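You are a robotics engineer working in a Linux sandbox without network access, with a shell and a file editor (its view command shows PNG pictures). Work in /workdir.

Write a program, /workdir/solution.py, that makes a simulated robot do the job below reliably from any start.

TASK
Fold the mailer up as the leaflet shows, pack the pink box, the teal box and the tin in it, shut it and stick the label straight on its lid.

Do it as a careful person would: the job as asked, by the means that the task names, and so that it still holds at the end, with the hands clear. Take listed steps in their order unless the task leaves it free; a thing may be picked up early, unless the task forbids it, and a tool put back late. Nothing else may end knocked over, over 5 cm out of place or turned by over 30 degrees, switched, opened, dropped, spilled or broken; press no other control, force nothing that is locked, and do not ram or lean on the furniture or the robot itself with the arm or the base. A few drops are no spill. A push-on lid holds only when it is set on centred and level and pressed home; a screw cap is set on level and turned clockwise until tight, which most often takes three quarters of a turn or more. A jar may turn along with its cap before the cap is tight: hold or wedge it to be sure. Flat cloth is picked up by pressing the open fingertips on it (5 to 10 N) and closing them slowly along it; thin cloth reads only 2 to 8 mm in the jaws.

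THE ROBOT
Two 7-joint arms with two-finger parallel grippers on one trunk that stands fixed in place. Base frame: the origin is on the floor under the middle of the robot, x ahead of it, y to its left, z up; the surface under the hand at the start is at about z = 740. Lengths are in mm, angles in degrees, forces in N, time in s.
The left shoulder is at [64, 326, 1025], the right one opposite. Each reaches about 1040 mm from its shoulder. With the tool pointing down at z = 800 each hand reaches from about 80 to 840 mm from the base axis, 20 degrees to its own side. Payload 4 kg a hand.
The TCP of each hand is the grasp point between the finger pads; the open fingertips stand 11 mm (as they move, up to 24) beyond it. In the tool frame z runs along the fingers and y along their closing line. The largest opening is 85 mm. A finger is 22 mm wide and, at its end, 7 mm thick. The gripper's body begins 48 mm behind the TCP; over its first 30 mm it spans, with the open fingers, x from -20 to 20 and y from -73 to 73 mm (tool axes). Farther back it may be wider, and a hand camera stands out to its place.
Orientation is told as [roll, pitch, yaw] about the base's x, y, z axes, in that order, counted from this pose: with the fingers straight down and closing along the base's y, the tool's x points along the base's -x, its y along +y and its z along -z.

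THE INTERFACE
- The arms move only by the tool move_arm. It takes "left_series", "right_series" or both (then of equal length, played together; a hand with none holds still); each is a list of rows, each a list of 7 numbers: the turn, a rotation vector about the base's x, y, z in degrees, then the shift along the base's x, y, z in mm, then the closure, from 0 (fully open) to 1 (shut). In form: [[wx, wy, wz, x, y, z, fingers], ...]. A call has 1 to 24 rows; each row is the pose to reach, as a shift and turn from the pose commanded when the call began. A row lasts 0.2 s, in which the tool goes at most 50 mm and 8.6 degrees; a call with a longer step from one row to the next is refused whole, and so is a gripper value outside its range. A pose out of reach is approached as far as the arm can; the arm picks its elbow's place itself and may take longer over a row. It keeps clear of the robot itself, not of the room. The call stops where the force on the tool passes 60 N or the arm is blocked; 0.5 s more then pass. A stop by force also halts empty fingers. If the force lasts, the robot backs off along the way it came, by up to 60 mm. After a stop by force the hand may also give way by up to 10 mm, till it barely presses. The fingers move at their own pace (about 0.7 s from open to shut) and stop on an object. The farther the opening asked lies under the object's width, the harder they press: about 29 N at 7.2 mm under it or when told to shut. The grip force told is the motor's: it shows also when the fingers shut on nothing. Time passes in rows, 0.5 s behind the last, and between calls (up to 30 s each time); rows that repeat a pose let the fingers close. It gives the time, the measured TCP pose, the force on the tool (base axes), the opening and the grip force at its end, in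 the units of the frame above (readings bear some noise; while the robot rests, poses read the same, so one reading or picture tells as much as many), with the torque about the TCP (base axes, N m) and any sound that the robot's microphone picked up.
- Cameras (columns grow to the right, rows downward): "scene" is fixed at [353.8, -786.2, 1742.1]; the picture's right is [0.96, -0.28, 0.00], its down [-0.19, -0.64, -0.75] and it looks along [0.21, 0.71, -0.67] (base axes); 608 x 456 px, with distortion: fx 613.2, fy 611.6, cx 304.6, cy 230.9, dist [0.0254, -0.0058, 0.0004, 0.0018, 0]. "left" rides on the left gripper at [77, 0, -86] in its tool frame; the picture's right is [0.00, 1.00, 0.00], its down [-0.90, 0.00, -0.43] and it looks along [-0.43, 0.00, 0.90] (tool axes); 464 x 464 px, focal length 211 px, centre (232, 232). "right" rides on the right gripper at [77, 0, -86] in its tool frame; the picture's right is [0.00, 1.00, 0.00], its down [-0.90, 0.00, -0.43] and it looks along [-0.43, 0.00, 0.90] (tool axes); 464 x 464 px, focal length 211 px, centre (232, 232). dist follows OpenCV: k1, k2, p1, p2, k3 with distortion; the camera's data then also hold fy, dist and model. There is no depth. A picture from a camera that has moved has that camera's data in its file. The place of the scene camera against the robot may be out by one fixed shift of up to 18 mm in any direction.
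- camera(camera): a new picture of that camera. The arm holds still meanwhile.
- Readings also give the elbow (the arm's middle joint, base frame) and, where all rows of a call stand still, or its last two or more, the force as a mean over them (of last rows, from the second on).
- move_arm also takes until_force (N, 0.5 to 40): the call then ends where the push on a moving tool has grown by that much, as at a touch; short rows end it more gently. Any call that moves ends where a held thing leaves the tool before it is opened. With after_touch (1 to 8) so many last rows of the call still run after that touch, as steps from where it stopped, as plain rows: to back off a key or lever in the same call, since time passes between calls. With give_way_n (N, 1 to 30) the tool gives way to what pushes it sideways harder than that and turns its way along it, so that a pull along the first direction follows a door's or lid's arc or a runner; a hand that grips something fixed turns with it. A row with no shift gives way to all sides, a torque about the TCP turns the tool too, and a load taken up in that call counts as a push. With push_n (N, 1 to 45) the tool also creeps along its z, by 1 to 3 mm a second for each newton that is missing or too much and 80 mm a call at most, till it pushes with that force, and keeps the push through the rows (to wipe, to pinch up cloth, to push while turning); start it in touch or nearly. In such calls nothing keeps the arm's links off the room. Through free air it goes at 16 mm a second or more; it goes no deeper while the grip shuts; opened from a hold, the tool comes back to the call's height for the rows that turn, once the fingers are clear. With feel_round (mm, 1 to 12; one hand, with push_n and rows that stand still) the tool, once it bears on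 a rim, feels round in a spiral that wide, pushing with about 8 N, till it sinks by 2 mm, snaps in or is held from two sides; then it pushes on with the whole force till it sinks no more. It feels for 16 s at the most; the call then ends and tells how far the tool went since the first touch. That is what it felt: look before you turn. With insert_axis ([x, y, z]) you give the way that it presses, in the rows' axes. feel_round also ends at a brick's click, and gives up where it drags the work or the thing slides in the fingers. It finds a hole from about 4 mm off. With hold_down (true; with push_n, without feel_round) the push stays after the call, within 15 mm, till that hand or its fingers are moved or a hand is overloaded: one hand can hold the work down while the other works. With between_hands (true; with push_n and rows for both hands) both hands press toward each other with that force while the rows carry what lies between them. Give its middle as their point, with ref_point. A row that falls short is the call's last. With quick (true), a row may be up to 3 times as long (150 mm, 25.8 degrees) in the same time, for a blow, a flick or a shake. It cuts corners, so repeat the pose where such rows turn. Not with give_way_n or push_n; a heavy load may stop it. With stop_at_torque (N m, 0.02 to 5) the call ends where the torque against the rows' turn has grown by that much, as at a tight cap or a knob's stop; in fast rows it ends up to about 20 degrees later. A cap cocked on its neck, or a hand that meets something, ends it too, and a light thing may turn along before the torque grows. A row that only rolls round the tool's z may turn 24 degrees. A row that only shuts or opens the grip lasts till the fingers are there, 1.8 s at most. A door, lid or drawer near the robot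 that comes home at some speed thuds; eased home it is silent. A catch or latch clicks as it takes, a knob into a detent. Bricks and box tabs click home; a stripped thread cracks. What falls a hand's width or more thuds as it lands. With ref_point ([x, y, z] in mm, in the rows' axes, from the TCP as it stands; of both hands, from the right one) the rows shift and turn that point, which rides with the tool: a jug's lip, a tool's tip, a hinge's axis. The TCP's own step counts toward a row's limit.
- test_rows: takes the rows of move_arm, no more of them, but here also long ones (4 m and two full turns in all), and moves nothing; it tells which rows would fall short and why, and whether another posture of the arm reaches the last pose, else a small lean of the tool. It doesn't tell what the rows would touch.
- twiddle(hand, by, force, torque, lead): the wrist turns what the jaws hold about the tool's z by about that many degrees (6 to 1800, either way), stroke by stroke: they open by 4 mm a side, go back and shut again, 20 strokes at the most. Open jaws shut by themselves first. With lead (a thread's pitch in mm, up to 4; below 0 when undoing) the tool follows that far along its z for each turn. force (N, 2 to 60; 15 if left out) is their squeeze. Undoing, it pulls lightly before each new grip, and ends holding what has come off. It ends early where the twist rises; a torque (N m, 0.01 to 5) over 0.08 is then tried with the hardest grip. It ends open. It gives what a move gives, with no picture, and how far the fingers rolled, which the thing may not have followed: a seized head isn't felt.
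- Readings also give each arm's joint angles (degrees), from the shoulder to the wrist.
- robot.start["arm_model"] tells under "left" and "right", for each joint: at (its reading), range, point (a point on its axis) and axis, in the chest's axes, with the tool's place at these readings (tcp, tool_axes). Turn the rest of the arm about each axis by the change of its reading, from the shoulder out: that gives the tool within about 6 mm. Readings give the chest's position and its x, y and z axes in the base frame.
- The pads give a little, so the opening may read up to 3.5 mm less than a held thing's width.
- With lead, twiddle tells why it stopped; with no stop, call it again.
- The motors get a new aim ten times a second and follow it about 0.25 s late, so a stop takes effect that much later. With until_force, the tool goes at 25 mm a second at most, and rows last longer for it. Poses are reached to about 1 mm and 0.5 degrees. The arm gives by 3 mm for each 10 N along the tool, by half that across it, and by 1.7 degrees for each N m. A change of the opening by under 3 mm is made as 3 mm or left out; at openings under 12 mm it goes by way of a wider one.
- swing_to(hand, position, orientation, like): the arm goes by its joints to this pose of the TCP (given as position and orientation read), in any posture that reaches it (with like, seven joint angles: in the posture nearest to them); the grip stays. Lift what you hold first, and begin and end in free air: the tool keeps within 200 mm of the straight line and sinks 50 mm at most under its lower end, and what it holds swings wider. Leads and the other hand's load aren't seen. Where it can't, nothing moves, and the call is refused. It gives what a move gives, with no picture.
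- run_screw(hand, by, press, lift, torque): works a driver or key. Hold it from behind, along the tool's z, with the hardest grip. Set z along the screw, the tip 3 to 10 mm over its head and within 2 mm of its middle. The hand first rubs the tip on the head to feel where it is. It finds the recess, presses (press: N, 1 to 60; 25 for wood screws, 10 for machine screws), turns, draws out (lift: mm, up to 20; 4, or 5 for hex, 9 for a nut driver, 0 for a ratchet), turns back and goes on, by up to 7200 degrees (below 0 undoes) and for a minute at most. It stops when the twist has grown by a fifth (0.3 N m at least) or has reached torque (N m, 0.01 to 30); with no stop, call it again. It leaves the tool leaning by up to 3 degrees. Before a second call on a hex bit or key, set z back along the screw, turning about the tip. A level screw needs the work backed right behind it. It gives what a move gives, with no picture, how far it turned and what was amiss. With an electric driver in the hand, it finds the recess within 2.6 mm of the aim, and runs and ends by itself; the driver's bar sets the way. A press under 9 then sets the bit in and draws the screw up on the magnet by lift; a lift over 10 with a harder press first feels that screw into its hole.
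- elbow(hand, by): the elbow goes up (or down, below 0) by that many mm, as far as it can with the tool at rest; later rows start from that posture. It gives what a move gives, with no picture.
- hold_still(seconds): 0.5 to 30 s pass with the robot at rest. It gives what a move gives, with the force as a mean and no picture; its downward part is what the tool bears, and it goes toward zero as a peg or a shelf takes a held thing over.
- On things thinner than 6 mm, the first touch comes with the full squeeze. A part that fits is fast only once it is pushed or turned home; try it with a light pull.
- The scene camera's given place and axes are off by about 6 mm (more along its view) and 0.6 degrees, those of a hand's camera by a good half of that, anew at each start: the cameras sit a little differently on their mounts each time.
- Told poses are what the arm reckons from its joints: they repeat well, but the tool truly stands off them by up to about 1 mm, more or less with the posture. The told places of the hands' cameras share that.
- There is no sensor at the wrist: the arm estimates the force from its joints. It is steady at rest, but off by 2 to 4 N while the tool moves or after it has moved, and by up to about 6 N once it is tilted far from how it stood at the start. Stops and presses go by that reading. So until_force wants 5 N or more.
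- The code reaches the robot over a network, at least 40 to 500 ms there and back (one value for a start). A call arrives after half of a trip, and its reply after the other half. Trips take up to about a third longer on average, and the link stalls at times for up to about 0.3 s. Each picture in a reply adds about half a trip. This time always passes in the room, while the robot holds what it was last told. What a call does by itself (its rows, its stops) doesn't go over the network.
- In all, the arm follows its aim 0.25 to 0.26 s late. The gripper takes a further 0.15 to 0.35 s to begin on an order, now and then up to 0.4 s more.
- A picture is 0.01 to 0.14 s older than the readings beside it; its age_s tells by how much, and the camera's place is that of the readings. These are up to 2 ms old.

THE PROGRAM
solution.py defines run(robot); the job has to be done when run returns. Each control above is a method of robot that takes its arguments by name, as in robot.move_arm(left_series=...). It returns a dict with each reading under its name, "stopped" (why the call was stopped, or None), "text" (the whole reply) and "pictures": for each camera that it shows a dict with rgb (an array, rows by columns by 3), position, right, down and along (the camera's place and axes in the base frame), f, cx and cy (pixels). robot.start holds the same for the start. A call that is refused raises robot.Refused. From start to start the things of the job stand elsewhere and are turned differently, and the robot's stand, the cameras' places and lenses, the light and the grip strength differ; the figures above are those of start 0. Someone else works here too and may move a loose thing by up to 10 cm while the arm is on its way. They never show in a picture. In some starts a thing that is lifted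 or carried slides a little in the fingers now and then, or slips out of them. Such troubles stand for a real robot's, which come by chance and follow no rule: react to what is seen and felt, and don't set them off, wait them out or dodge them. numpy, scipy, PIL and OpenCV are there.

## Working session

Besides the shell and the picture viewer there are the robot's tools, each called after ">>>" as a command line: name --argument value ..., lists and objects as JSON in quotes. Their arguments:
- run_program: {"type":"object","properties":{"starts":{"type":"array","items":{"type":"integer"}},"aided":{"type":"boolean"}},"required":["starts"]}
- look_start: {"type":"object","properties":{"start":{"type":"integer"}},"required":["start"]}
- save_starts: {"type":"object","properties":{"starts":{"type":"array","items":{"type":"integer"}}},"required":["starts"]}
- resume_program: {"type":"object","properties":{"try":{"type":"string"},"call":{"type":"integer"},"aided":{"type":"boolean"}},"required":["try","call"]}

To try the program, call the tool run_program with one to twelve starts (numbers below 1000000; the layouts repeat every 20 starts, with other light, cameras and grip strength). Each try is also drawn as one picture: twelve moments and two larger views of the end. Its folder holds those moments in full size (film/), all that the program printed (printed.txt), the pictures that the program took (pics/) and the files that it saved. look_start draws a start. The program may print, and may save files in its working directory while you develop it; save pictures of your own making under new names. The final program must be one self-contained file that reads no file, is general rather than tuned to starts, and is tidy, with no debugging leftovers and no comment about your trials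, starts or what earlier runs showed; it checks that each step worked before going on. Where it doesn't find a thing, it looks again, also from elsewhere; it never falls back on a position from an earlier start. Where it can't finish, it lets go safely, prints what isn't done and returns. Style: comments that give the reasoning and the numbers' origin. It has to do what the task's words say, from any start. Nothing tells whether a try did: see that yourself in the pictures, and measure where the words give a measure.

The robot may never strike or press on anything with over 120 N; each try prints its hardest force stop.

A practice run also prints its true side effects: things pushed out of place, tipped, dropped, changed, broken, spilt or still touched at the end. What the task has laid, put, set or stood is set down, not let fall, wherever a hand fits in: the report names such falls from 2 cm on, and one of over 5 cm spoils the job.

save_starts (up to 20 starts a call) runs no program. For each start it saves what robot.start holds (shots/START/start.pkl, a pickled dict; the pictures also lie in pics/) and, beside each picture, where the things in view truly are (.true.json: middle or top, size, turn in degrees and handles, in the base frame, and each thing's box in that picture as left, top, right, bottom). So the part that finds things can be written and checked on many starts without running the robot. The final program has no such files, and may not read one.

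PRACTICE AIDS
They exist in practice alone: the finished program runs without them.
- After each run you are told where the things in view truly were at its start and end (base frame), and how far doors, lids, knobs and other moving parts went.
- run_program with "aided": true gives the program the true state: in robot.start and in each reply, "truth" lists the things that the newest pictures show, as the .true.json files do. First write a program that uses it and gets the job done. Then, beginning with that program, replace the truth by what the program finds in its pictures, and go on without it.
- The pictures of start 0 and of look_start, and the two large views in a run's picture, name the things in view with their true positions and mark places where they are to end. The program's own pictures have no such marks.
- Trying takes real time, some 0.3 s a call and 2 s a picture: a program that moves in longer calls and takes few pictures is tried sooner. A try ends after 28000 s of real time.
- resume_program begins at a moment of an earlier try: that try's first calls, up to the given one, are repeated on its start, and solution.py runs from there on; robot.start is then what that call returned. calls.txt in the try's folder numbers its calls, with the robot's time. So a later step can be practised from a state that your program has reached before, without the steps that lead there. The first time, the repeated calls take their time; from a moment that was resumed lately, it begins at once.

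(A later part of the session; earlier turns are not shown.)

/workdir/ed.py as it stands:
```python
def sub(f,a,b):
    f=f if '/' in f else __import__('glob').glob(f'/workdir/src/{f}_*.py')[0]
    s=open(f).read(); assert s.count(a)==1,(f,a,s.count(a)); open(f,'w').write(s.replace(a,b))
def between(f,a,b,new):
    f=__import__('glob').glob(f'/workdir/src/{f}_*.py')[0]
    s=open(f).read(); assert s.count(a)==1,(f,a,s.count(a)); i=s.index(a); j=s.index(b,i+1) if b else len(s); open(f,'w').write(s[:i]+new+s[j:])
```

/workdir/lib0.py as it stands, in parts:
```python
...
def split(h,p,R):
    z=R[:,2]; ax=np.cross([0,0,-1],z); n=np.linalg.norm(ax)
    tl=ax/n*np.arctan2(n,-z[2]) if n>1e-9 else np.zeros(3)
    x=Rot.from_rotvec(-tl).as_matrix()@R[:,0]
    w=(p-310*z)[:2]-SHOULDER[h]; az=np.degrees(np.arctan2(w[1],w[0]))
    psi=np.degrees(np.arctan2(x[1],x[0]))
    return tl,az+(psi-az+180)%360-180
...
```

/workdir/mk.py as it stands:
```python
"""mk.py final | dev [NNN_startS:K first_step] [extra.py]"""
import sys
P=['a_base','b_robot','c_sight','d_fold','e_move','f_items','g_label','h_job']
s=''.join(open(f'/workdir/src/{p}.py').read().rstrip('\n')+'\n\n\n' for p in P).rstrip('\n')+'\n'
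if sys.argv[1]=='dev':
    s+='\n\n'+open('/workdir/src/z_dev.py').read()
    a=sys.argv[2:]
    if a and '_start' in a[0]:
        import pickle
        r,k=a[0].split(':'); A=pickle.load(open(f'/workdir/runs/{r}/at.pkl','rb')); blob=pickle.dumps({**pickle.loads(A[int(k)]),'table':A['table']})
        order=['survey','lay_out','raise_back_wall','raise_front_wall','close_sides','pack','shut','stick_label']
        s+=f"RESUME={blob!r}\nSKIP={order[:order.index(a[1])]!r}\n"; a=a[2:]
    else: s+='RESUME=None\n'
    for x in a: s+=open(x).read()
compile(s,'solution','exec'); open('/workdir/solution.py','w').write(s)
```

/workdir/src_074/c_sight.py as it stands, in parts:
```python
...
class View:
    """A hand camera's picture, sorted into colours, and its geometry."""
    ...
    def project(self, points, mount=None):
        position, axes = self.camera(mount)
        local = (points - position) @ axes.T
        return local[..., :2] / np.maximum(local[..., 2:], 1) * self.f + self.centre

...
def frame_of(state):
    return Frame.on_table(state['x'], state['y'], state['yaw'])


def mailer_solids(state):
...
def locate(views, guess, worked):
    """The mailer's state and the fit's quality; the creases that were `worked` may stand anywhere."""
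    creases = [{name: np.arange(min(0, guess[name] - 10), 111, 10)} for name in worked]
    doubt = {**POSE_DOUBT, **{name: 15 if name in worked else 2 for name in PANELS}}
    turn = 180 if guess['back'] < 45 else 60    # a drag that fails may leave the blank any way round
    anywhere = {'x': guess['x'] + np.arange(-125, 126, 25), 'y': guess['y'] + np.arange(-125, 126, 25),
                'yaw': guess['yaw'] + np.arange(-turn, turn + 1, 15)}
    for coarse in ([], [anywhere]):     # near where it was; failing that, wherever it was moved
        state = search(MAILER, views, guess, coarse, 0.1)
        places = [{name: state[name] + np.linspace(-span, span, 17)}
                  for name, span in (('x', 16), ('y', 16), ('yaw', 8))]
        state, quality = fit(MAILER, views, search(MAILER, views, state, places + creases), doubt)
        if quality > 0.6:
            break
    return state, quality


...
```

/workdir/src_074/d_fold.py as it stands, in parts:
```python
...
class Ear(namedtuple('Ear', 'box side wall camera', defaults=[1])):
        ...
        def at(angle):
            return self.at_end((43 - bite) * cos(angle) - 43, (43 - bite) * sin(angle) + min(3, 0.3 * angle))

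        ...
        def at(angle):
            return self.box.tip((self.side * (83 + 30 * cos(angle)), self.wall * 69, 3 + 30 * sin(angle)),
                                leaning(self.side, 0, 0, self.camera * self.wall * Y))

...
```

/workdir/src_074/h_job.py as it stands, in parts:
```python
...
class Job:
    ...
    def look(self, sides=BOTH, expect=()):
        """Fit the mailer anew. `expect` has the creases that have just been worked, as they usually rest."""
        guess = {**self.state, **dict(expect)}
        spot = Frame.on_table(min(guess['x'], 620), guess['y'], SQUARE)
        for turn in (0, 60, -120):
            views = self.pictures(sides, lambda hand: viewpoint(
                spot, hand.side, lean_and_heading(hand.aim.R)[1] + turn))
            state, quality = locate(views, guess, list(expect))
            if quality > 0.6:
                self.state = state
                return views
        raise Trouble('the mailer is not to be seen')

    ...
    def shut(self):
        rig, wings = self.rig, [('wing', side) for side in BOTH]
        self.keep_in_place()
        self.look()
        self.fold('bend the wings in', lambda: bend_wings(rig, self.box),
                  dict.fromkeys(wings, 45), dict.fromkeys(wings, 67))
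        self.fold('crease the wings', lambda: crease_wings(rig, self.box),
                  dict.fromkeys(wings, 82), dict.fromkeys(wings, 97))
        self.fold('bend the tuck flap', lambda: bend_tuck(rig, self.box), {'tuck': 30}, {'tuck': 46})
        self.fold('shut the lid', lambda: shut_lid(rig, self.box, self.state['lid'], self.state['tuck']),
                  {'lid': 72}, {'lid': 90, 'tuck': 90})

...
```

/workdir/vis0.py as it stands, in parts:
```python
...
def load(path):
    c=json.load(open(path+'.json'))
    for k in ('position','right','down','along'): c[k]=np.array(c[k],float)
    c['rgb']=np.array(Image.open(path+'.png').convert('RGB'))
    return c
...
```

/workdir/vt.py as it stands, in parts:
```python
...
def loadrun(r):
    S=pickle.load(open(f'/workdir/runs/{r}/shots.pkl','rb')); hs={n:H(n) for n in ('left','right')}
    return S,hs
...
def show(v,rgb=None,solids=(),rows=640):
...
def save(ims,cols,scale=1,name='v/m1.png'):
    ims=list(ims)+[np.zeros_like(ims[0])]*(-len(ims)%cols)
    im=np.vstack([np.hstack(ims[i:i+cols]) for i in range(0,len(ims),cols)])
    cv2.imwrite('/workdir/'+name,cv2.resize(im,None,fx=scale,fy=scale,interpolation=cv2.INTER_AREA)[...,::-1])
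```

>>> run_program --starts '[108,110,119,101,100,102]' --aided true

```text
start 108: the program ran to its end; ended at 1052 s after 381 calls; force stops 0; side effects: none; picture: runs/074_start108/film.png
truly, at the start (base frame, mm): mailer middle [496.0, -62.0, 741.0], turned 39.0 degrees; pink box middle [512.0, 279.0, 752.0], turned -24.0 degrees; mailer inside top [494.0, -59.0, 743.0], turned 39.0 degrees; teal box middle [751.0, 175.0, 752.0], turned -126.0 degrees; tin middle [521.0, 351.0, 750.0], turned 175.0 degrees; label middle [625.0, -394.0, 816.0], turned -59.0 degrees; mailer right lid wing middle [482.0, 115.0, 741.0], turned to 0.0 degrees (shut 90.0, open 0.0); mailer right back ear middle [538.0, 64.0, 741.0], turned to 0.0 degrees (shut 90.0, open 0.0); mailer tuck flap middle [362.0, 107.0, 741.0], turned to -0.0 degrees (shut 90.0, open 0.0); mailer lid middle [405.0, 53.0, 741.0], turned to -0.0 degrees (shut 90.0, open 0.0); mailer left front ear middle [454.0, -188.0, 741.0], turned to -0.0 degrees (shut 90.0, open 0.0); mailer left outer wall middle [404.0, -135.0, 741.0], turned to -0.0 degrees (shut 90.0, open 0.0); mailer left wall top middle [382.0, -153.0, 741.0], turned to -0.0 degrees (shut 90.0, open 0.0); mailer left inner wall middle [361.0, -170.0, 741.0], turned to -0.0 degrees (shut 90.0, open 0.0); mailer right inner wall middle [631.0, 46.0, 741.0], turned to 0.0 degrees (shut 90.0, open 0.0); mailer right wall top middle [610.0, 29.0, 741.0], turned to -0.0 degrees (shut 90.0, open 0.0)
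truly, at the end (base frame, mm): mailer middle [582.0, 36.0, 741.0], turned -87.0 degrees; mailer inside top [586.0, 36.0, 743.0], turned -87.0 degrees; label middle [585.0, 19.0, 790.0], turned -87.0 degrees; clear hood middle [483.0, 535.0, 768.0], turned -90.0 degrees; label feeder middle [670.0, -368.0, 777.0], turned -58.0 degrees; rose gold name plate middle [633.0, 462.0, 760.0], turned -90.0 degrees; white gold name plate middle [633.0, 510.0, 760.0], turned -90.0 degrees; mailer left wall top middle [577.0, 126.0, 790.0], turned to 93.7 degrees (shut 90.0, open 0.0); slotted strip middle [633.0, 510.0, 747.0], turned -90.0 degrees; mailer left outer wall middle [576.0, 129.0, 766.0], turned to 89.4 degrees (shut 90.0, open 0.0); mailer left inner wall middle [577.0, 122.0, 766.0], turned to 85.5 degrees (shut 90.0, open 0.0); mailer right wall top middle [588.0, -54.0, 790.0], turned to 93.7 degrees (shut 90.0, open 0.0); mailer right outer wall middle [588.0, -58.0, 766.0], turned to 89.4 degrees (shut 90.0, open 0.0); mailer lid middle [583.0, 36.0, 788.0], turned to 91.5 degrees (shut 90.0, open 0.0); mailer right inner wall middle [587.0, -51.0, 766.0], turned to 85.4 degrees (shut 90.0, open 0.0); mailer front wall middle [532.0, 33.0, 766.0], turned to 89.2 degrees (shut 90.0, open 0.0)
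truly, parts that move: mailer right lid wing turns from 90 (shut) to 0 (open) degrees: 0 at the start, -0.2 to 172 on the way, 96.7 at the end; mailer right back ear turns from 90 (shut) to 0 (open) degrees: 0 at the start, -75.4 to 143 on the way, 89.4 at the end; mailer tuck flap turns from 90 (shut) to 0 (open) degrees: -0 at the start, -0 to 122.2 on the way, 88 at the end; mailer lid turns from 90 (shut) to 0 (open) degrees: -0 at the start, -1.6 to 91.5 on the way, 91.5 at the end; mailer left front ear turns from 90 (shut) to 0 (open) degrees: -0 at the start, -74.8 to 147.6 on the way, 89.4 at the end; mailer left outer wall turns from 90 (shut) to 0 (open) degrees: -0 at the start, -0.1 to 90.5 on the way, 89.4 at the end; mailer left wall top turns from 90 (shut) to 0 (open) degrees: -0 at the start, -0.6 to 97.9 on the way, 93.7 at the end; mailer left inner wall turns from 90 (shut) to 0 (open) degrees: -0 at the start, -0 to 108.8 on the way, 85.5 at the end
While trying to move the label: the label is not in the fingers
The mailer is folded, packed, shut and labelled.

start 110: the program ran to its end; ended at 986 s after 364 calls; force stops 0; side effects: none; picture: runs/074_start110/film.png
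truly, at the start (base frame, mm): mailer middle [628.0, 147.0, 741.0], turned 61.0 degrees; pink box middle [844.0, 204.0, 752.0], turned 7.0 degrees; mailer inside top [624.0, 149.0, 743.0], turned 61.0 degrees; teal box middle [853.0, 294.0, 752.0], turned -22.0 degrees; tin middle [638.0, 408.0, 750.0], turned 116.0 degrees; label middle [744.0, -327.0, 816.0], turned -88.0 degrees; mailer right lid wing middle [548.0, 305.0, 741.0], turned to 0.0 degrees (shut 90.0, open 0.0); mailer tuck flap middle [440.0, 252.0, 741.0], turned to -0.0 degrees (shut 90.0, open 0.0); mailer lid middle [500.0, 218.0, 741.0], turned to -0.0 degrees (shut 90.0, open 0.0); mailer right back ear middle [619.0, 279.0, 741.0], turned to 0.0 degrees (shut 90.0, open 0.0); mailer left inner wall middle [543.0, -4.0, 741.0], turned to 0.0 degrees (shut 90.0, open 0.0); mailer left back ear middle [510.0, 85.0, 741.0], turned to 0.0 degrees (shut 90.0, open 0.0); mailer left lid wing middle [451.0, 132.0, 741.0], turned to 0.0 degrees (shut 90.0, open 0.0); mailer left wall top middle [557.0, 19.0, 741.0], turned to 0.0 degrees (shut 90.0, open 0.0); mailer back wall middle [563.0, 183.0, 741.0], turned to -0.0 degrees (shut 90.0, open 0.0); mailer left outer wall middle [570.0, 44.0, 741.0], turned to -0.0 degrees (shut 90.0, open 0.0)
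truly, at the end (base frame, mm): mailer middle [577.0, 28.0, 741.0], turned -89.0 degrees; mailer inside top [581.0, 28.0, 743.0], turned -89.0 degrees; label middle [580.0, 8.0, 790.0], turned -88.0 degrees; mailer left wall top middle [576.0, 119.0, 790.0], turned to 92.0 degrees (shut 90.0, open 0.0); mailer left outer wall middle [576.0, 122.0, 766.0], turned to 89.4 degrees (shut 90.0, open 0.0); mailer left inner wall middle [576.0, 115.0, 767.0], turned to 87.2 degrees (shut 90.0, open 0.0); clear hood middle [633.0, 585.0, 768.0], turned -90.0 degrees; mailer right wall top middle [578.0, -62.0, 791.0], turned to 89.0 degrees (shut 90.0, open 0.0); mailer right outer wall middle [578.0, -65.0, 766.0], turned to 89.4 degrees (shut 90.0, open 0.0); mailer right inner wall middle [578.0, -58.0, 767.0], turned to 90.2 degrees (shut 90.0, open 0.0); label feeder middle [797.0, -325.0, 777.0], turned -88.0 degrees; mailer lid middle [577.0, 28.0, 788.0], turned to 91.5 degrees (shut 90.0, open 0.0); mailer front wall middle [527.0, 28.0, 766.0], turned to 89.3 degrees (shut 90.0, open 0.0); mailer tuck flap middle [530.0, 28.0, 765.0], turned to 88.0 degrees (shut 90.0, open 0.0)
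truly, parts that move: mailer right lid wing turns from 90 (shut) to 0 (open) degrees: 0 at the start, 0 to 172 on the way, 96.4 at the end; mailer tuck flap turns from 90 (shut) to 0 (open) degrees: -0 at the start, -0 to 122.8 on the way, 88 at the end; mailer lid turns from 90 (shut) to 0 (open) degrees: -0 at the start, -1 to 91.5 on the way, 91.5 at the end; mailer right back ear turns from 90 (shut) to 0 (open) degrees: 0 at the start, -76.4 to 147.1 on the way, 89.4 at the end; mailer left inner wall turns from 90 (shut) to 0 (open) degrees: 0 at the start, -0.1 to 109.2 on the way, 87.2 at the end; mailer left back ear turns from 90 (shut) to 0 (open) degrees: 0 at the start, -76.5 to 144.9 on the way, 89.4 at the end; mailer left lid wing turns from 90 (shut) to 0 (open) degrees: 0 at the start, -0.2 to 172 on the way, 96.6 at the end; mailer left wall top turns from 90 (shut) to 0 (open) degrees: 0 at the start, -0.6 to 98 on the way, 92 at the end
While trying to drag the mailer: the right hand missed the ear (its jaws read 0.0 mm)
The mailer is folded, packed, shut and labelled.

start 119: the program ran to its end; ended at 883 s after 330 calls; force stops 0; side effects: none; picture: runs/074_start119/film.png
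truly, at the start (base frame, mm): mailer middle [622.0, -50.0, 741.0], turned -116.0 degrees; pink box middle [642.0, 189.0, 752.0], turned -85.0 degrees; mailer inside top [625.0, -52.0, 743.0], turned -116.0 degrees; teal box middle [687.0, 360.0, 752.0], turned -120.0 degrees; tin middle [738.0, 207.0, 750.0], turned 164.0 degrees; label middle [664.0, -349.0, 816.0], turned -69.0 degrees; mailer right inner wall middle [545.0, -205.0, 741.0], turned to 0.0 degrees (shut 90.0, open 0.0); mailer right wall top middle [557.0, -181.0, 741.0], turned to 0.0 degrees (shut 90.0, open 0.0); mailer right outer wall middle [569.0, -156.0, 741.0], turned to -0.0 degrees (shut 90.0, open 0.0); mailer right front ear middle [507.0, -118.0, 741.0], turned to -0.0 degrees (shut 90.0, open 0.0); mailer right back ear middle [637.0, -182.0, 741.0], turned to 0.0 degrees (shut 90.0, open 0.0); mailer front wall middle [556.0, -18.0, 741.0], turned to 0.0 degrees (shut 90.0, open 0.0); mailer right lid wing middle [709.0, -205.0, 741.0], turned to 0.0 degrees (shut 90.0, open 0.0); mailer back wall middle [688.0, -83.0, 741.0], turned to -0.0 degrees (shut 90.0, open 0.0); label feeder middle [713.0, -329.0, 777.0], turned -69.0 degrees; mailer lid middle [753.0, -116.0, 741.0], turned to -0.0 degrees (shut 90.0, open 0.0)
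truly, at the end (base frame, mm): mailer middle [585.0, 38.0, 741.0], turned -87.0 degrees; mailer inside top [589.0, 38.0, 743.0], turned -87.0 degrees; label middle [587.0, 18.0, 790.0], turned -87.0 degrees; mailer left wall top middle [581.0, 128.0, 790.0], turned to 93.8 degrees (shut 90.0, open 0.0); label feeder middle [713.0, -329.0, 777.0], turned -69.0 degrees; mailer left outer wall middle [580.0, 131.0, 766.0], turned to 89.4 degrees (shut 90.0, open 0.0); mailer left inner wall middle [581.0, 124.0, 766.0], turned to 85.4 degrees (shut 90.0, open 0.0); clear hood middle [633.0, 585.0, 768.0], turned -90.0 degrees; mailer right wall top middle [589.0, -53.0, 790.0], turned to 93.7 degrees (shut 90.0, open 0.0); mailer lid middle [585.0, 38.0, 788.0], turned to 91.5 degrees (shut 90.0, open 0.0); mailer right outer wall middle [590.0, -56.0, 766.0], turned to 89.4 degrees (shut 90.0, open 0.0); mailer front wall middle [535.0, 35.0, 766.0], turned to 89.3 degrees (shut 90.0, open 0.0); mailer right inner wall middle [589.0, -49.0, 766.0], turned to 85.5 degrees (shut 90.0, open 0.0); mailer tuck flap middle [538.0, 35.0, 765.0], turned to 88.0 degrees (shut 90.0, open 0.0); mailer right lid wing middle [589.0, -42.0, 771.0], turned to 97.2 degrees (shut 90.0, open 0.0); rose gold name plate middle [783.0, 512.0, 760.0], turned -90.0 degrees
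truly, parts that move: mailer right inner wall turns from 90 (shut) to 0 (open) degrees: 0 at the start, 0 to 109.1 on the way, 85.5 at the end; mailer right wall top turns from 90 (shut) to 0 (open) degrees: 0 at the start, 0 to 98.5 on the way, 93.7 at the end; mailer right outer wall turns from 90 (shut) to 0 (open) degrees: -0 at the start, -0 to 90.5 on the way, 89.4 at the end; mailer right front ear turns from 90 (shut) to 0 (open) degrees: -0 at the start, -76.1 to 149.7 on the way, 89.4 at the end; mailer right back ear turns from 90 (shut) to 0 (open) degrees: 0 at the start, -76.5 to 146.8 on the way, 89.4 at the end; mailer front wall turns from 90 (shut) to 0 (open) degrees: 0 at the start, -1.8 to 160 on the way, 89.3 at the end; mailer right lid wing turns from 90 (shut) to 0 (open) degrees: 0 at the start, -0.3 to 172 on the way, 97.2 at the end; mailer back wall turns from 90 (shut) to 0 (open) degrees: -0 at the start, -0 to 161.9 on the way, 91.3 at the end
The mailer is folded, packed, shut and labelled.

start 101: the program ran to its end; ended at 999 s after 361 calls; force stops 0; side effects: none; picture: runs/074_start101/film.png
truly, at the start (base frame, mm): mailer middle [535.0, -51.0, 741.0], turned 49.0 degrees; pink box middle [531.0, 247.0, 752.0], turned -129.0 degrees; mailer inside top [532.0, -48.0, 743.0], turned 49.0 degrees; teal box middle [380.0, 207.0, 752.0], turned 8.0 degrees; tin middle [755.0, 283.0, 750.0], turned -36.0 degrees; label middle [570.0, -342.0, 816.0], turned -90.0 degrees; mailer left wall top middle [439.0, -161.0, 741.0], turned to 0.0 degrees (shut 90.0, open 0.0); mailer left inner wall middle [421.0, -181.0, 741.0], turned to 0.0 degrees (shut 90.0, open 0.0); mailer left outer wall middle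 [457.0, -140.0, 741.0], turned to -0.0 degrees (shut 90.0, open 0.0); mailer left back ear middle [407.0, -87.0, 741.0], turned to 0.0 degrees (shut 90.0, open 0.0); mailer left front ear middle [516.0, -182.0, 741.0], turned to -0.0 degrees (shut 90.0, open 0.0); mailer left lid wing middle [358.0, -29.0, 741.0], turned to 0.0 degrees (shut 90.0, open 0.0); mailer back wall middle [479.0, -2.0, 741.0], turned to -0.0 degrees (shut 90.0, open 0.0); mailer right lid wing middle [489.0, 121.0, 741.0], turned to 0.0 degrees (shut 90.0, open 0.0); mailer front wall middle [590.0, -99.0, 741.0], turned to 0.0 degrees (shut 90.0, open 0.0); mailer tuck flap middle [373.0, 91.0, 741.0], turned to -0.0 degrees (shut 90.0, open 0.0)
truly, at the end (base frame, mm): mailer middle [574.0, 35.0, 741.0], turned -87.0 degrees; mailer inside top [578.0, 35.0, 743.0], turned -87.0 degrees; label middle [577.0, 15.0, 790.0], turned -87.0 degrees; label feeder middle [619.0, -341.0, 777.0], turned -90.0 degrees; rose gold name plate middle [583.0, 512.0, 760.0], turned -90.0 degrees; clear hood middle [433.0, 585.0, 768.0], turned -90.0 degrees; mailer left wall top middle [569.0, 125.0, 790.0], turned to 91.2 degrees (shut 90.0, open 0.0); white gold name plate middle [583.0, 560.0, 760.0], turned -90.0 degrees; mailer left outer wall middle [569.0, 128.0, 766.0], turned to 89.4 degrees (shut 90.0, open 0.0); slotted strip middle [583.0, 560.0, 747.0], turned -90.0 degrees; mailer left inner wall middle [570.0, 121.0, 767.0], turned to 87.9 degrees (shut 90.0, open 0.0); yellow gold name plate middle [583.0, 608.0, 760.0], turned -90.0 degrees; mailer right wall top middle [578.0, -55.0, 790.0], turned to 90.9 degrees (shut 90.0, open 0.0); mailer right outer wall middle [578.0, -59.0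, 766.0], turned to 89.4 degrees (shut 90.0, open 0.0); mailer lid middle [574.0, 35.0, 788.0], turned to 91.5 degrees (shut 90.0, open 0.0); mailer right inner wall middle [578.0, -51.0, 767.0], turned to 88.2 degrees (shut 90.0, open 0.0)
truly, parts that move: mailer left wall top turns from 90 (shut) to 0 (open) degrees: 0 at the start, -0.7 to 98.2 on the way, 91.2 at the end; mailer left inner wall turns from 90 (shut) to 0 (open) degrees: 0 at the start, 0 to 109.4 on the way, 87.9 at the end; mailer left outer wall turns from 90 (shut) to 0 (open) degrees: -0 at the start, -0.7 to 90.5 on the way, 89.4 at the end; mailer left back ear turns from 90 (shut) to 0 (open) degrees: 0 at the start, -77.4 to 146.6 on the way, 89.4 at the end; mailer left front ear turns from 90 (shut) to 0 (open) degrees: -0 at the start, -75.6 to 146.5 on the way, 89.4 at the end; mailer left lid wing turns from 90 (shut) to 0 (open) degrees: 0 at the start, 0 to 172 on the way, 97.4 at the end; mailer back wall turns from 90 (shut) to 0 (open) degrees: -0 at the start, -0 to 162.2 on the way, 91.3 at the end; mailer right lid wing turns from 90 (shut) to 0 (open) degrees: 0 at the start, -0.5 to 172 on the way, 97.2 at the end
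The mailer is folded, packed, shut and labelled.

start 100: the program ran to its end; ended at 1010 s after 346 calls; force stops 0; side effects: none; picture: runs/074_start100/film.png
truly, at the start (base frame, mm): mailer middle [606.0, 66.0, 741.0], turned -116.0 degrees; pink box middle [514.0, 333.0, 752.0], turned 168.0 degrees; mailer inside top [609.0, 65.0, 743.0], turned -116.0 degrees; teal box middle [752.0, 320.0, 752.0], turned -117.0 degrees; tin middle [744.0, 431.0, 750.0], turned 116.0 degrees; label middle [670.0, -181.0, 816.0], turned -114.0 degrees; mailer right inner wall middle [530.0, -89.0, 741.0], turned to 0.0 degrees (shut 90.0, open 0.0); mailer right wall top middle [542.0, -65.0, 741.0], turned to 0.0 degrees (shut 90.0, open 0.0); mailer right outer wall middle [554.0, -40.0, 741.0], turned to -0.0 degrees (shut 90.0, open 0.0); mailer right back ear middle [623.0, -65.0, 741.0], turned to 0.0 degrees (shut 90.0, open 0.0); mailer right front ear middle [492.0, -2.0, 741.0], turned to -0.0 degrees (shut 90.0, open 0.0); label feeder middle [719.0, -203.0, 777.0], turned -114.0 degrees; mailer right lid wing middle [695.0, -87.0, 741.0], turned to 0.0 degrees (shut 90.0, open 0.0); mailer back wall middle [672.0, 34.0, 741.0], turned to -0.0 degrees (shut 90.0, open 0.0); mailer front wall middle [539.0, 98.0, 741.0], turned to 0.0 degrees (shut 90.0, open 0.0); mailer left front ear middle [589.0, 198.0, 741.0], turned to -0.0 degrees (shut 90.0, open 0.0)
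truly, at the end (base frame, mm): mailer middle [558.0, 102.0, 741.0], turned -86.0 degrees; mailer inside top [562.0, 102.0, 743.0], turned -86.0 degrees; label middle [565.0, 82.0, 790.0], turned -85.0 degrees; mailer left wall top middle [552.0, 192.0, 790.0], turned to 93.6 degrees (shut 90.0, open 0.0); mailer left outer wall middle [551.0, 195.0, 766.0], turned to 89.4 degrees (shut 90.0, open 0.0); mailer left inner wall middle [552.0, 188.0, 766.0], turned to 85.6 degrees (shut 90.0, open 0.0); mailer lid middle [559.0, 102.0, 788.0], turned to 91.5 degrees (shut 90.0, open 0.0); mailer front wall middle [509.0, 98.0, 766.0], turned to 89.2 degrees (shut 90.0, open 0.0); mailer tuck flap middle [512.0, 98.0, 765.0], turned to 88.0 degrees (shut 90.0, open 0.0); label feeder middle [717.0, -203.0, 777.0], turned -113.0 degrees; mailer back wall middle [607.0, 106.0, 766.0], turned to 91.3 degrees (shut 90.0, open 0.0); clear hood middle [583.0, 635.0, 768.0], turned -90.0 degrees; rose gold name plate middle [733.0, 562.0, 760.0], turned -90.0 degrees; mailer right wall top middle [565.0, 12.0, 791.0], turned to 89.8 degrees (shut 90.0, open 0.0); mailer right lid wing middle [565.0, 22.0, 771.0], turned to 97.1 degrees (shut 90.0, open 0.0); mailer right inner wall middle [565.0, 16.0, 767.0], turned to 89.4 degrees (shut 90.0, open 0.0)
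truly, parts that move: mailer right inner wall turns from 90 (shut) to 0 (open) degrees: 0 at the start, 0 to 109.9 on the way, 89.4 at the end; mailer right wall top turns from 90 (shut) to 0 (open) degrees: 0 at the start, 0 to 98.5 on the way, 89.8 at the end; mailer right outer wall turns from 90 (shut) to 0 (open) degrees: -0 at the start, -0 to 90.5 on the way, 89.4 at the end; mailer right back ear turns from 90 (shut) to 0 (open) degrees: 0 at the start, -77 to 143.2 on the way, 89.4 at the end; mailer right front ear turns from 90 (shut) to 0 (open) degrees: -0 at the start, -76.3 to 148.9 on the way, 89.4 at the end; mailer right lid wing turns from 90 (shut) to 0 (open) degrees: 0 at the start, -0.4 to 172 on the way, 97.1 at the end; mailer back wall turns from 90 (shut) to 0 (open) degrees: -0 at the start, -0 to 162.1 on the way, 91.3 at the end; mailer front wall turns from 90 (shut) to 0 (open) degrees: 0 at the start, -0.1 to 160.1 on the way, 89.2 at the end
The mailer is folded, packed, shut and labelled.

start 102: the program ran to its end; ended at 918 s after 341 calls; force stops 0; side effects: none; picture: runs/074_start102/film.png
truly, at the start (base frame, mm): mailer middle [622.0, 16.0, 741.0], turned -10.0 degrees; pink box middle [456.0, 276.0, 752.0], turned -67.0 degrees; mailer inside top [623.0, 19.0, 743.0], turned -10.0 degrees; teal box middle [755.0, 316.0, 752.0], turned 1.0 degrees; tin middle [538.0, 311.0, 750.0], turned 107.0 degrees; label middle [543.0, -398.0, 816.0], turned -62.0 degrees; mailer left front ear middle [500.0, -37.0, 741.0], turned to -0.0 degrees (shut 90.0, open 0.0); clear hood middle [533.0, 535.0, 768.0], turned -90.0 degrees; mailer left wall top middle [478.0, 40.0, 741.0], turned to 0.0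 degrees (shut 90.0, open 0.0); mailer left inner wall middle [451.0, 45.0, 741.0], turned to 0.0 degrees (shut 90.0, open 0.0); mailer left outer wall middle [506.0, 36.0, 741.0], turned to -0.0 degrees (shut 90.0, open 0.0); mailer left lid wing middle [549.0, 178.0, 741.0], turned to 0.0 degrees (shut 90.0, open 0.0); mailer front wall middle [609.0, -57.0, 741.0], turned to 0.0 degrees (shut 90.0, open 0.0); mailer tuck flap middle [659.0, 228.0, 741.0], turned to -0.0 degrees (shut 90.0, open 0.0); rose gold name plate middle [683.0, 462.0, 760.0], turned -90.0 degrees; mailer left back ear middle [525.0, 106.0, 741.0], turned to 0.0 degrees (shut 90.0, open 0.0)
truly, at the end (base frame, mm): mailer middle [580.0, 29.0, 741.0], turned -90.0 degrees; mailer inside top [584.0, 29.0, 743.0], turned -90.0 degrees; label middle [581.0, 11.0, 790.0], turned -90.0 degrees; label feeder middle [590.0, -374.0, 777.0], turned -62.0 degrees; clear hood middle [533.0, 535.0, 768.0], turned -90.0 degrees; mailer left wall top middle [580.0, 119.0, 790.0], turned to 93.3 degrees (shut 90.0, open 0.0); rose gold name plate middle [683.0, 462.0, 760.0], turned -90.0 degrees; mailer left outer wall middle [580.0, 122.0, 766.0], turned to 89.4 degrees (shut 90.0, open 0.0); white gold name plate middle [683.0, 510.0, 760.0], turned -90.0 degrees; mailer left inner wall middle [580.0, 115.0, 766.0], turned to 85.9 degrees (shut 90.0, open 0.0); slotted strip middle [683.0, 510.0, 747.0], turned -90.0 degrees; yellow gold name plate middle [683.0, 558.0, 760.0], turned -90.0 degrees; mailer right wall top middle [580.0, -61.0, 790.0], turned to 91.8 degrees (shut 90.0, open 0.0); mailer right outer wall middle [580.0, -65.0, 766.0], turned to 89.4 degrees (shut 90.0, open 0.0); mailer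 right inner wall middle [580.0, -58.0, 767.0], turned to 87.4 degrees (shut 90.0, open 0.0); mailer right lid wing middle [580.0, -51.0, 771.0], turned to 97.0 degrees (shut 90.0, open 0.0)
truly, parts that move: mailer left front ear turns from 90 (shut) to 0 (open) degrees: -0 at the start, -76.4 to 146.7 on the way, 89.4 at the end; mailer left wall top turns from 90 (shut) to 0 (open) degrees: 0 at the start, -0.6 to 96.9 on the way, 93.3 at the end; mailer left inner wall turns from 90 (shut) to 0 (open) degrees: 0 at the start, 0 to 109.1 on the way, 85.9 at the end; mailer left outer wall turns from 90 (shut) to 0 (open) degrees: -0 at the start, -1.9 to 90.5 on the way, 89.4 at the end; mailer left lid wing turns from 90 (shut) to 0 (open) degrees: 0 at the start, 0 to 172 on the way, 96.6 at the end; mailer front wall turns from 90 (shut) to 0 (open) degrees: 0 at the start, -0.4 to 160.1 on the way, 89.3 at the end; mailer tuck flap turns from 90 (shut) to 0 (open) degrees: -0 at the start, -0 to 126 on the way, 88 at the end; mailer left back ear turns from 90 (shut) to 0 (open) degrees: 0 at the start, -74.2 to 142.4 on the way, 89.4 at the end
While trying to pack the pink box: the left hand missed the pink box (its jaws read 0.0 mm)
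The mailer is folded, packed, shut and labelled.
```

```bash
cd /workdir && python3 sm.py 074 | cut -c1-220; sed -n '/== stick_label/,$p' runs/074_start108/log.txt | cut -c1-200
```

```text
[074_start100] DONE ['end 346 1009.5'] minq=0.68 maxerr=1.9 sw=18 clicks=2 [' on lid 565,82,-85 err -2.9,-0.2,-0.5 tilt 3 ( ([20.6, 1.5, 0. ]),  (0.0))']
    ear left (-1,1,1) 6/6 | ear left (-1,-1,1) 2/2 | stop #263 stopped in row 3 (left hand): the held thing left the tool; the commanded pose is now the measured one [] | stop #277 stopped in row 3 (left hand): the held 
[074_start101] DONE ['end 361 999.2'] minq=0.63 maxerr=2.2 sw=18 clicks=2 [' on lid 577,15,-87 err -1.5,1.5,-0.9 tilt 3 ( ([19.5, -0.2, 0. ]),  (-0.4))']
    ear right (-1,-1,1) 36/36 | ear left (-1,-1,1) 6/6 | stop #278 stopped in row 3 (left hand): the held thing left the tool; the commanded pose is now the measured one [] | stop #292 stopped in row 3 (left hand): the h
[074_start102] DONE ['end 341 918.1'] minq=0.66 maxerr=2.5 sw=17 clicks=2 [' on lid 581,11,-90 err 0.7,0.8,0.3 tilt 3 ( ([19. , 0.4, 0. ]),  (0.2))']
    ear left (-1,1,1) 17/17 | ear left (-1,-1,1) 3/3 | !! While trying to pack the pink box: the left hand missed the pink box (its jaws read 0.0 mm) | AGAIN pack the pink box #208 | stop #276 stopped in row 3 (left hand
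[074_start108] DONE ['end 381 1051.8'] minq=0.68 maxerr=3.0 sw=21 clicks=2 [' on lid 585,19,-87 err 0.8,-0.6,0.1 tilt 3 ( ([18.5, 1.1, 0. ]),  (-0.6))']
    ear right (-1,-1,1) 26/26 | ear left (-1,-1,1) 4/4 | stop #272 stopped in row 3 (left hand): the held thing left the tool; the commanded pose is now the measured one [] | stop #286 stopped in row 3 (left hand): the h
[074_start110] DONE ['end 364 986.2'] minq=0.6 maxerr=3.5 sw=18 clicks=2 [' on lid 580,8,-88 err -0.8,2.1,-0.9 tilt 3 ( ([19.3, 1.5, 0. ]),  (0.5))']
    ear right (-1,-1,1) 31/31 | !! While trying to drag the mailer: the right hand missed the ear (its jaws read 0.0 mm) | ear right (-1,-1,1) 31/31 | look #104 t=304 q=0.60 534,33,-90 err -3.5,-3.4,0.0  bw=95(96?) lbe=-
[074_start119] DONE ['end 330 882.8'] minq=0.71 maxerr=4.2 sw=18 clicks=2 [' on lid 587,18,-87 err -1.0,1.7,-0.6 tilt 3 ( ([18.7, -0.3, 0. ]),  (-0.4))']
    ear left (-1,-1,1) 7/7 | ear left (-1,-1,1) 3/3 | look #113 t=316 q=0.84 574,32,-87 err 0.5,3.2,-0.0  fw=64(72?) lfe=9(14) | look #249 t=683 q=0.93 582,37,-87 err -4.2,0.0,-0.1  llw=72(70) rlw=69(66) | stop #267 stop
== stick_label () #290 t=810
move the label #290
  label #292 625,-394,-59 err 0.8,0.3,0.1
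  label grip right LabelGrip(corner=1, skew=0, camera=1)
   stop #317 stopped in row 1 (right hand): the held thing left the tool; the commanded pose is now the measured one []
!! While trying to move the label: the label is not in the fingers
   swing right #332
  look #335 t=928 q=0.91 581,35,-87 err 1.5,1.0,0.5  rlw=107(97)
  on lid None None
move the label #335
  label #337 625,-396,-58 err 1.1,-0.3,0.2
  label grip right LabelGrip(corner=1, skew=0, camera=1)
   in hand [-2.2 -1.6  0. ] -1.1 0.84 ('true', array([ 0., -0., 78.]), 2)
  look #368 t=1000 q=0.91 581,35,-87 err 1.8,1.2,0.4  rlw=107(97)
  on lid 584,19,-87 err 1.2,-1.5,-0.1 tilt 3 (array([18.8,  1.3,  0. ]), np.float64(-0.5))
   swing right #371
  look #378 t=1037 q=0.87 582,36,-87 err 1.6,0.8,0.7  rlw=107(97)
  on lid 585,19,-87 err 0.8,-0.6,0.1 tilt 3 (array([18.5,  1.1,  0. ]), np.float64(-0.6))
!! The mailer is folded, packed, shut and labelled.
   swing right #380
end 381 1051.8
```

```bash
cd /workdir && for s in 100 101 102 108 110 119; do echo "--$s"; sed -n '/^crease the wings/,/== stick_label/p' runs/074_start$s/log.txt | grep -v "swing\|grip" | cut -c1-110; done; sed -n '/== pack/,/== shut/p' runs/074_start102/log.txt | cut -c1-140
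```

```text
--100
crease the wings #245
  look #254 t=733 q=0.83 555,102,-85 err -0.0,-0.5,-0.3  llw=103(98) rlw=106(97)
bend the tuck flap #254
   stop #263 stopped in row 3 (left hand): the held thing left the tool; the commanded pose is now the measure
  look #267 t=765 q=0.78 556,102,-85 err -0.4,-1.1,-0.3  tf=48(48) rlw=105(97)
shut the lid #267
   stop #277 stopped in row 3 (left hand): the held thing left the tool; the commanded pose is now the measure
  look #281 t=798 q=0.85 557,101,-86 err 0.3,0.0,0.5  l=82(91?) tf=92(88?) rlw=105(97)
== stick_label () #281 t=798
--101
crease the wings #260
  look #269 t=728 q=0.85 568,36,-87 err 0.6,0.1,-0.1  llw=101(98) rlw=86(97)
bend the tuck flap #269
   stop #278 stopped in row 3 (left hand): the held thing left the tool; the commanded pose is now the measure
  look #282 t=758 q=0.85 571,35,-87 err -0.2,-0.7,-0.1  tf=47(48) rlw=86(97)
shut the lid #282
   stop #292 stopped in row 3 (left hand): the held thing left the tool; the commanded pose is now the measure
  look #296 t=789 q=0.93 573,34,-87 err -1.0,0.5,-0.5  l=83(91?) tf=92(88?) rlw=86(97)
== stick_label () #296 t=789
--102
crease the wings #258
  look #267 t=724 q=0.88 574,29,-90 err 0.6,1.2,0.3  llw=107(97) rlw=99(97)
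bend the tuck flap #267
   stop #276 stopped in row 3 (left hand): the held thing left the tool; the commanded pose is now the measure
  look #280 t=755 q=0.83 576,28,-90 err 1.6,0.6,0.5  tf=46(47) llw=108(97)
shut the lid #280
   stop #290 stopped in row 3 (left hand): the held thing left the tool; the commanded pose is now the measure
  look #294 t=786 q=0.88 578,27,-90 err 0.6,1.3,0.0  l=86(91?) tf=90(88?) llw=108(97)
== stick_label () #294 t=786
--108
crease the wings #254
  look #263 t=748 q=0.85 578,36,-87 err 1.4,0.3,0.3  llw=103(97) rlw=107(97)
bend the tuck flap #263
   stop #272 stopped in row 3 (left hand): the held thing left the tool; the commanded pose is now the measure
  look #276 t=779 q=0.84 580,35,-86 err 0.7,0.7,-0.5  tf=48(49) rlw=107(97)
shut the lid #276
   stop #286 stopped in row 3 (left hand): the held thing left the tool; the commanded pose is now the measure
  look #290 t=810 q=0.89 581,35,-87 err 0.7,0.5,0.0  l=86(91?) tf=90(88?) rlw=107(97)
== stick_label () #290 t=810
--110
crease the wings #275
  look #284 t=780 q=0.88 573,30,-89 err 0.5,0.6,-0.6  llw=100(97) rlw=106(97)
bend the tuck flap #284
   stop #293 stopped in row 3 (left hand): the held thing left the tool; the commanded pose is now the measure
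  look #297 t=810 q=0.78 575,29,-89 err 1.0,0.1,-0.7  tf=46(49) rlw=107(96)
shut the lid #297
   stop #307 stopped in row 3 (left hand): the held thing left the tool; the commanded pose is now the measure
  look #311 t=841 q=0.80 576,28,-89 err 0.4,0.9,-0.4  l=81(91?) tf=95(88?) rlw=107(96)
== stick_label () #311 t=841
--119
crease the wings #249
  look #258 t=705 q=0.95 582,38,-87 err -0.3,0.1,-0.4  llw=98(97) rlw=100(97)
bend the tuck flap #258
   stop #267 stopped in row 3 (left hand): the held thing left the tool; the commanded pose is now the measure
  look #271 t=734 q=0.84 584,37,-87 err -0.1,0.3,-0.4  tf=48(49)
shut the lid #271
   stop #281 stopped in row 3 (left hand): the held thing left the tool; the commanded pose is now the measure
  look #285 t=764 q=0.95 584,37,-87 err 0.1,0.3,-0.1  l=87(91?) tf=89(88?)
== stick_label () #285 t=764
== pack () #194 t=547
pack the pink box #195
   swing left #197
  pink box #199 453,364,-67 err 2.8,1.4,-0.2
   grip the pink box 0.0
!! While trying to pack the pink box: the left hand missed the pink box (its jaws read 0.0 mm)
  look #207 t=576 q=0.83 570,29,-88 err 1.7,0.3,-0.1 
  pink box #207 515,294,-68 err 1.5,1.6,0.4
pack the pink box #208
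  pink box #210 515,294,-68 err 1.2,0.7,-0.3
   grip the pink box 41.1
   grip the pink box 41.1
  look #218 t=597 q=0.79 570,26,-88 err 1.3,0.2,0.1 
pack the teal box #219
  teal box #221 755,316,1 err 1.8,0.4,-0.1
   grip the teal box 41.1
   grip the teal box 41.1
  look #229 t=621 q=0.79 569,28,-88 err 2.4,-0.7,-0.1 
pack the tin #230
  tin #232 553,365,107 err 2.3,0.4,2.5
   grip the tin 44.1
   grip the tin 44.1
  look #240 t=644 q=0.78 569,28,-88 err 2.5,-0.9,-0.0 
== shut () #240 t=644
```

```bash
cd /workdir && cat jf.py | head -20; python3 jf.py 074_start101 270 294 | cut -c1-200
```

```text
"""jf.py run a b: poses and forces per call"""
import pickle, numpy as np, sys
J=pickle.load(open(f'runs/{sys.argv[1]}/joints.pkl','rb'))
for n,name,tag,j,p,kw in J:
    if int(sys.argv[2])<=n<=int(sys.argv[3]):
        print(n,name[:4],tag[:14],'L',*np.round(p[0][0]).astype(int),np.round(p[0][2]).astype(int),p[0][3],'R',*np.round(p[1][0]).astype(int),np.round(p[1][2]).astype(int),p[1][3],''.join(k[0] for k in kw if 'series' in k), max([len(v) for k,v in kw.items() if 'series' in k] or [0]))
270 move bend the tuck  L 564 140 813 [ 0 -1  1] 66.1 R 519 -95 996 [-4  1 -3] 59.8 l 8
271 move bend the tuck  L 565 139 805 [-4  1 24] 67.9 R 519 -95 996 [-4  1 -3] 59.8 l 8
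272 move bend the tuck  L 565 139 805 [-4  1 24] 67.5 R 519 -95 1039 [-4  3 -2] 59.8 r 1
273 swin bend the tuck  L 565 139 805 [-4  1 24] 67.5 R 429 -81 1070 [-2  2  0] 59.8  0
274 move bend the tuck  L 565 139 805 [-4  0 24] 67.5 R 622 9 925 [-3  1 -1] 33.9 r 8
275 move bend the tuck  L 565 139 805 [-4  0 24] 67.5 R 622 8 925 [-4  2 -2] 3.1 r 5
276 move bend the tuck  L 566 139 804 [-3 -1 23] 67.5 R 584 6 880 [-10   4   0] 3.1 r 24
277 move bend the tuck  L 567 139 804 [-3  0 23] 67.5 R 561 -35 943 [-3  4 -2] 16.8 r 21
278 move bend the tuck  L 562 164 875 [ 0 -1  0] 65.1 R 561 -34 942 [-2  4 -1] 16.8 l 3
279 move bend the tuck  L 562 170 896 [ 0 -1  0] 65.1 R 561 -34 943 [-3  4 -3] 16.8 lr 1
280 move bend the tuck  L 523 166 995 [ 2 -1  0] 60.5 R 524 -94 996 [-3  2 -2] 59.8 lr 5
283 move shut the lid L 565 138 814 [0 0 0] 66.5 R 524 -94 995 [-2  1 -2] 59.8 l 8
284 move shut the lid L 567 136 805 [-6  0 24] 67.5 R 523 -94 996 [-2  1 -2] 59.8 l 8
285 move shut the lid L 567 136 805 [-4  0 24] 67.9 R 613 11 962 [-2  2  0] 24.1 r 5
286 move shut the lid L 567 137 805 [-4  0 24] 67.9 R 609 11 902 [-3  2  7] 24.1 r 16
287 move shut the lid L 568 136 805 [-3  0 24] 67.5 R 529 7 820 [-6  5  3] 25.9 r 19
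288 move shut the lid L 568 136 805 [-3  0 24] 67.5 R 528 6 828 [-2  1  0] 46.9 r 6
289 move shut the lid L 568 136 805 [-3  0 24] 67.5 R 526 7 821 [-2  4  0] 46.9 r 24
290 move shut the lid L 568 136 805 [-3  0 24] 67.5 R 526 7 824 [-3  4  0] 46.9 r 1
291 move shut the lid L 568 136 805 [-3  0 24] 67.5 R 524 8 899 [-1  3 -2] 46.9 r 2
292 move shut the lid L 564 161 875 [ 0 -1  0] 65.1 R 525 8 899 [-2  3 -3] 46.9 l 3
293 move shut the lid L 564 169 896 [ 0 -1  0] 65.1 R 526 7 900 [-3  2 -4] 46.9 lr 1
294 move shut the lid L 526 164 996 [ 0 -1  0] 60.5 R 526 -95 995 [-2  3  0] 60.9 lr 5
```

```bash
cd /workdir && cat > e1.py <<'E'
from ed import *
sub('h','dict.fromkeys(wings, 82)','dict.fromkeys(wings, 79)')
sub('h','''        for turn in (0, 60, -120):
''','''        for turn, enough in ((0, 0.6), (60, 0.6), (-120, 0.5), (-60, 0.45)):
''')
sub('h','''            if quality > 0.6:
                self.state = state''','''            if quality > enough:
                self.state = state''')
E
python3 e1.py; python3 mk.py dev; grep -h "look #" runs/074*/log.txt runs/065*/log.txt | grep -o "q=[0-9.]*" | sort | uniq -c | head -14; grep -B2 "q=0.6[0-5]" runs/074*/log.txt | cut -c1-170; cat t_search.py | head -40
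```

```text
      1 q=0.60
      4 q=0.63
      2 q=0.64
      2 q=0.65
      1 q=0.66
      1 q=0.67
      5 q=0.68
      2 q=0.69
      5 q=0.70
      3 q=0.71
      2 q=0.72
     11 q=0.73
     19 q=0.74
     13 q=0.75
runs/074_start101/log.txt-  label grip right LabelGrip(corner=-1, skew=30, camera=-1)
runs/074_start101/log.txt-   in hand [-0.3  2.1  0. ] 1.2 0.84 ('true', array([ 1., -1., 78.]), -2)
runs/074_start101/log.txt:  look #348 t=952 q=0.63 573,34,-87 err -0.5,-0.2,-0.6  rlw=86(97)
--
runs/074_start110/log.txt-   grip the ear 0.0
runs/074_start110/log.txt-!! While trying to drag the mailer: the right hand missed the ear (its jaws read 0.0 mm)
runs/074_start110/log.txt:  look #56 t=154 q=0.64 629,146,61 err -0.9,-2.5,-0.5  lfe=-4(0)
--
runs/074_start110/log.txt-  look #92 t=267 q=0.73 534,32,-90 err -2.4,2.1,-0.3  bw=60(71?) lbe=12(13)
runs/074_start110/log.txt-crease the back wall #92
runs/074_start110/log.txt:  look #104 t=304 q=0.60 534,33,-90 err -3.5,-3.4,0.0  bw=95(96?) lbe=-41(-37) rbe=-38(-39)
from vt import *
import sys
rng=np.random.default_rng(1)
def trial(views,guess,level):
    for span,turn,n in level:
        places=[('x',guess['x']+np.linspace(-span,span,17)),('y',guess['y']+np.linspace(-span,span,17)),('yaw',guess['yaw']+np.linspace(-turn,turn,max(17,int(turn/4))))]
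        st=search(MAILER,views,guess,places*n); st,q=fit(MAILER,views,st,{**POSE_DOUBT,**{k:2 for k in PANELS}})
        if q>0.6: return st,q
    return st,q
for s in map(int,sys.argv[1:]):
    S,hs=loadrun(f'065_start{s}'); A=pickle.load(open(f'runs/065_start{s}/at.pkl','rb'))
    for h,m in zip(hs.values(),pickle.loads(A[19])['mounts']): h.mount=m
    seen=set()
    for i,x in enumerate(S):
        if 'state' not in x or x['tag'] in seen or x['tag'] not in ('drag the mailer','crease the front wall','fold the ears in','pack the tin','crease the wings','shut the lid'): continue
        seen.add(x['tag']); xs=[y for y in S[i-1:i+1] if x['n']-y['n']<2]; views=[View(y['pic'],hs[y['cam']]) for y in xs]; st0=x['state']; out=[]
        for k in range(4):
            a=rng.uniform(0,360); big=x['tag'].startswith('drag')
            g={**st0,'x':st0['x']+100*cos(a),'y':st0['y']+100*sin(a),'yaw':st0['yaw']+(rng.uniform(-180,180) if big else rng.uniform(-35,35))}
            t0=time.time(); st,q=locate(views,g,[])
            ok=np.hypot(st['x']-st0['x'],st['y']-st0['y'])<3 and abs(wrap(st['yaw']-st0['yaw']))<3
            out.append(('ok' if ok else 'WRONG' if q>0.6 else 'lost')+f'{q:.2f}/{time.time()-t0:.0f}s')
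        print(s,x['tag'],len(views),*out,flush=True)
```

```bash
cd /workdir && cat > t20.py <<'E'
from vt import *
ims=[]
for a in sys.argv[1:]:
    r,n=a.split(':'); n=int(n)
    S,hs=loadrun(r); A=pickle.load(open(f'runs/{r}/at.pkl','rb'))
    for h,m in zip(hs.values(),pickle.loads(A[max(k for k in A if k!='table')])['mounts']): h.mount=m
    i=[k for k,s in enumerate(S) if s['n']==n][0]; st=S[i]['state']
    for s in S[i-1:i+1]:
        if n-s['n']>1: continue
        v=View(s['pic'],hs[s['cam']]); c=tuple(np.clip(v.project(frame_of(st).at((0,20,45))),(230,190),(698,738)).astype(float).tolist())
        for im in (show(v,s['pic']['rgb'],[mailer_solids(st)],928),show(v,None,[mailer_solids(st)],928)):
            ims.append(cv2.getRectSubPix(im,(460,380),c))
save(ims,4,0.8)
E
python3 t20.py 074_start101:348 074_start110:104 074_start110:56
```

```text
(no output)
```

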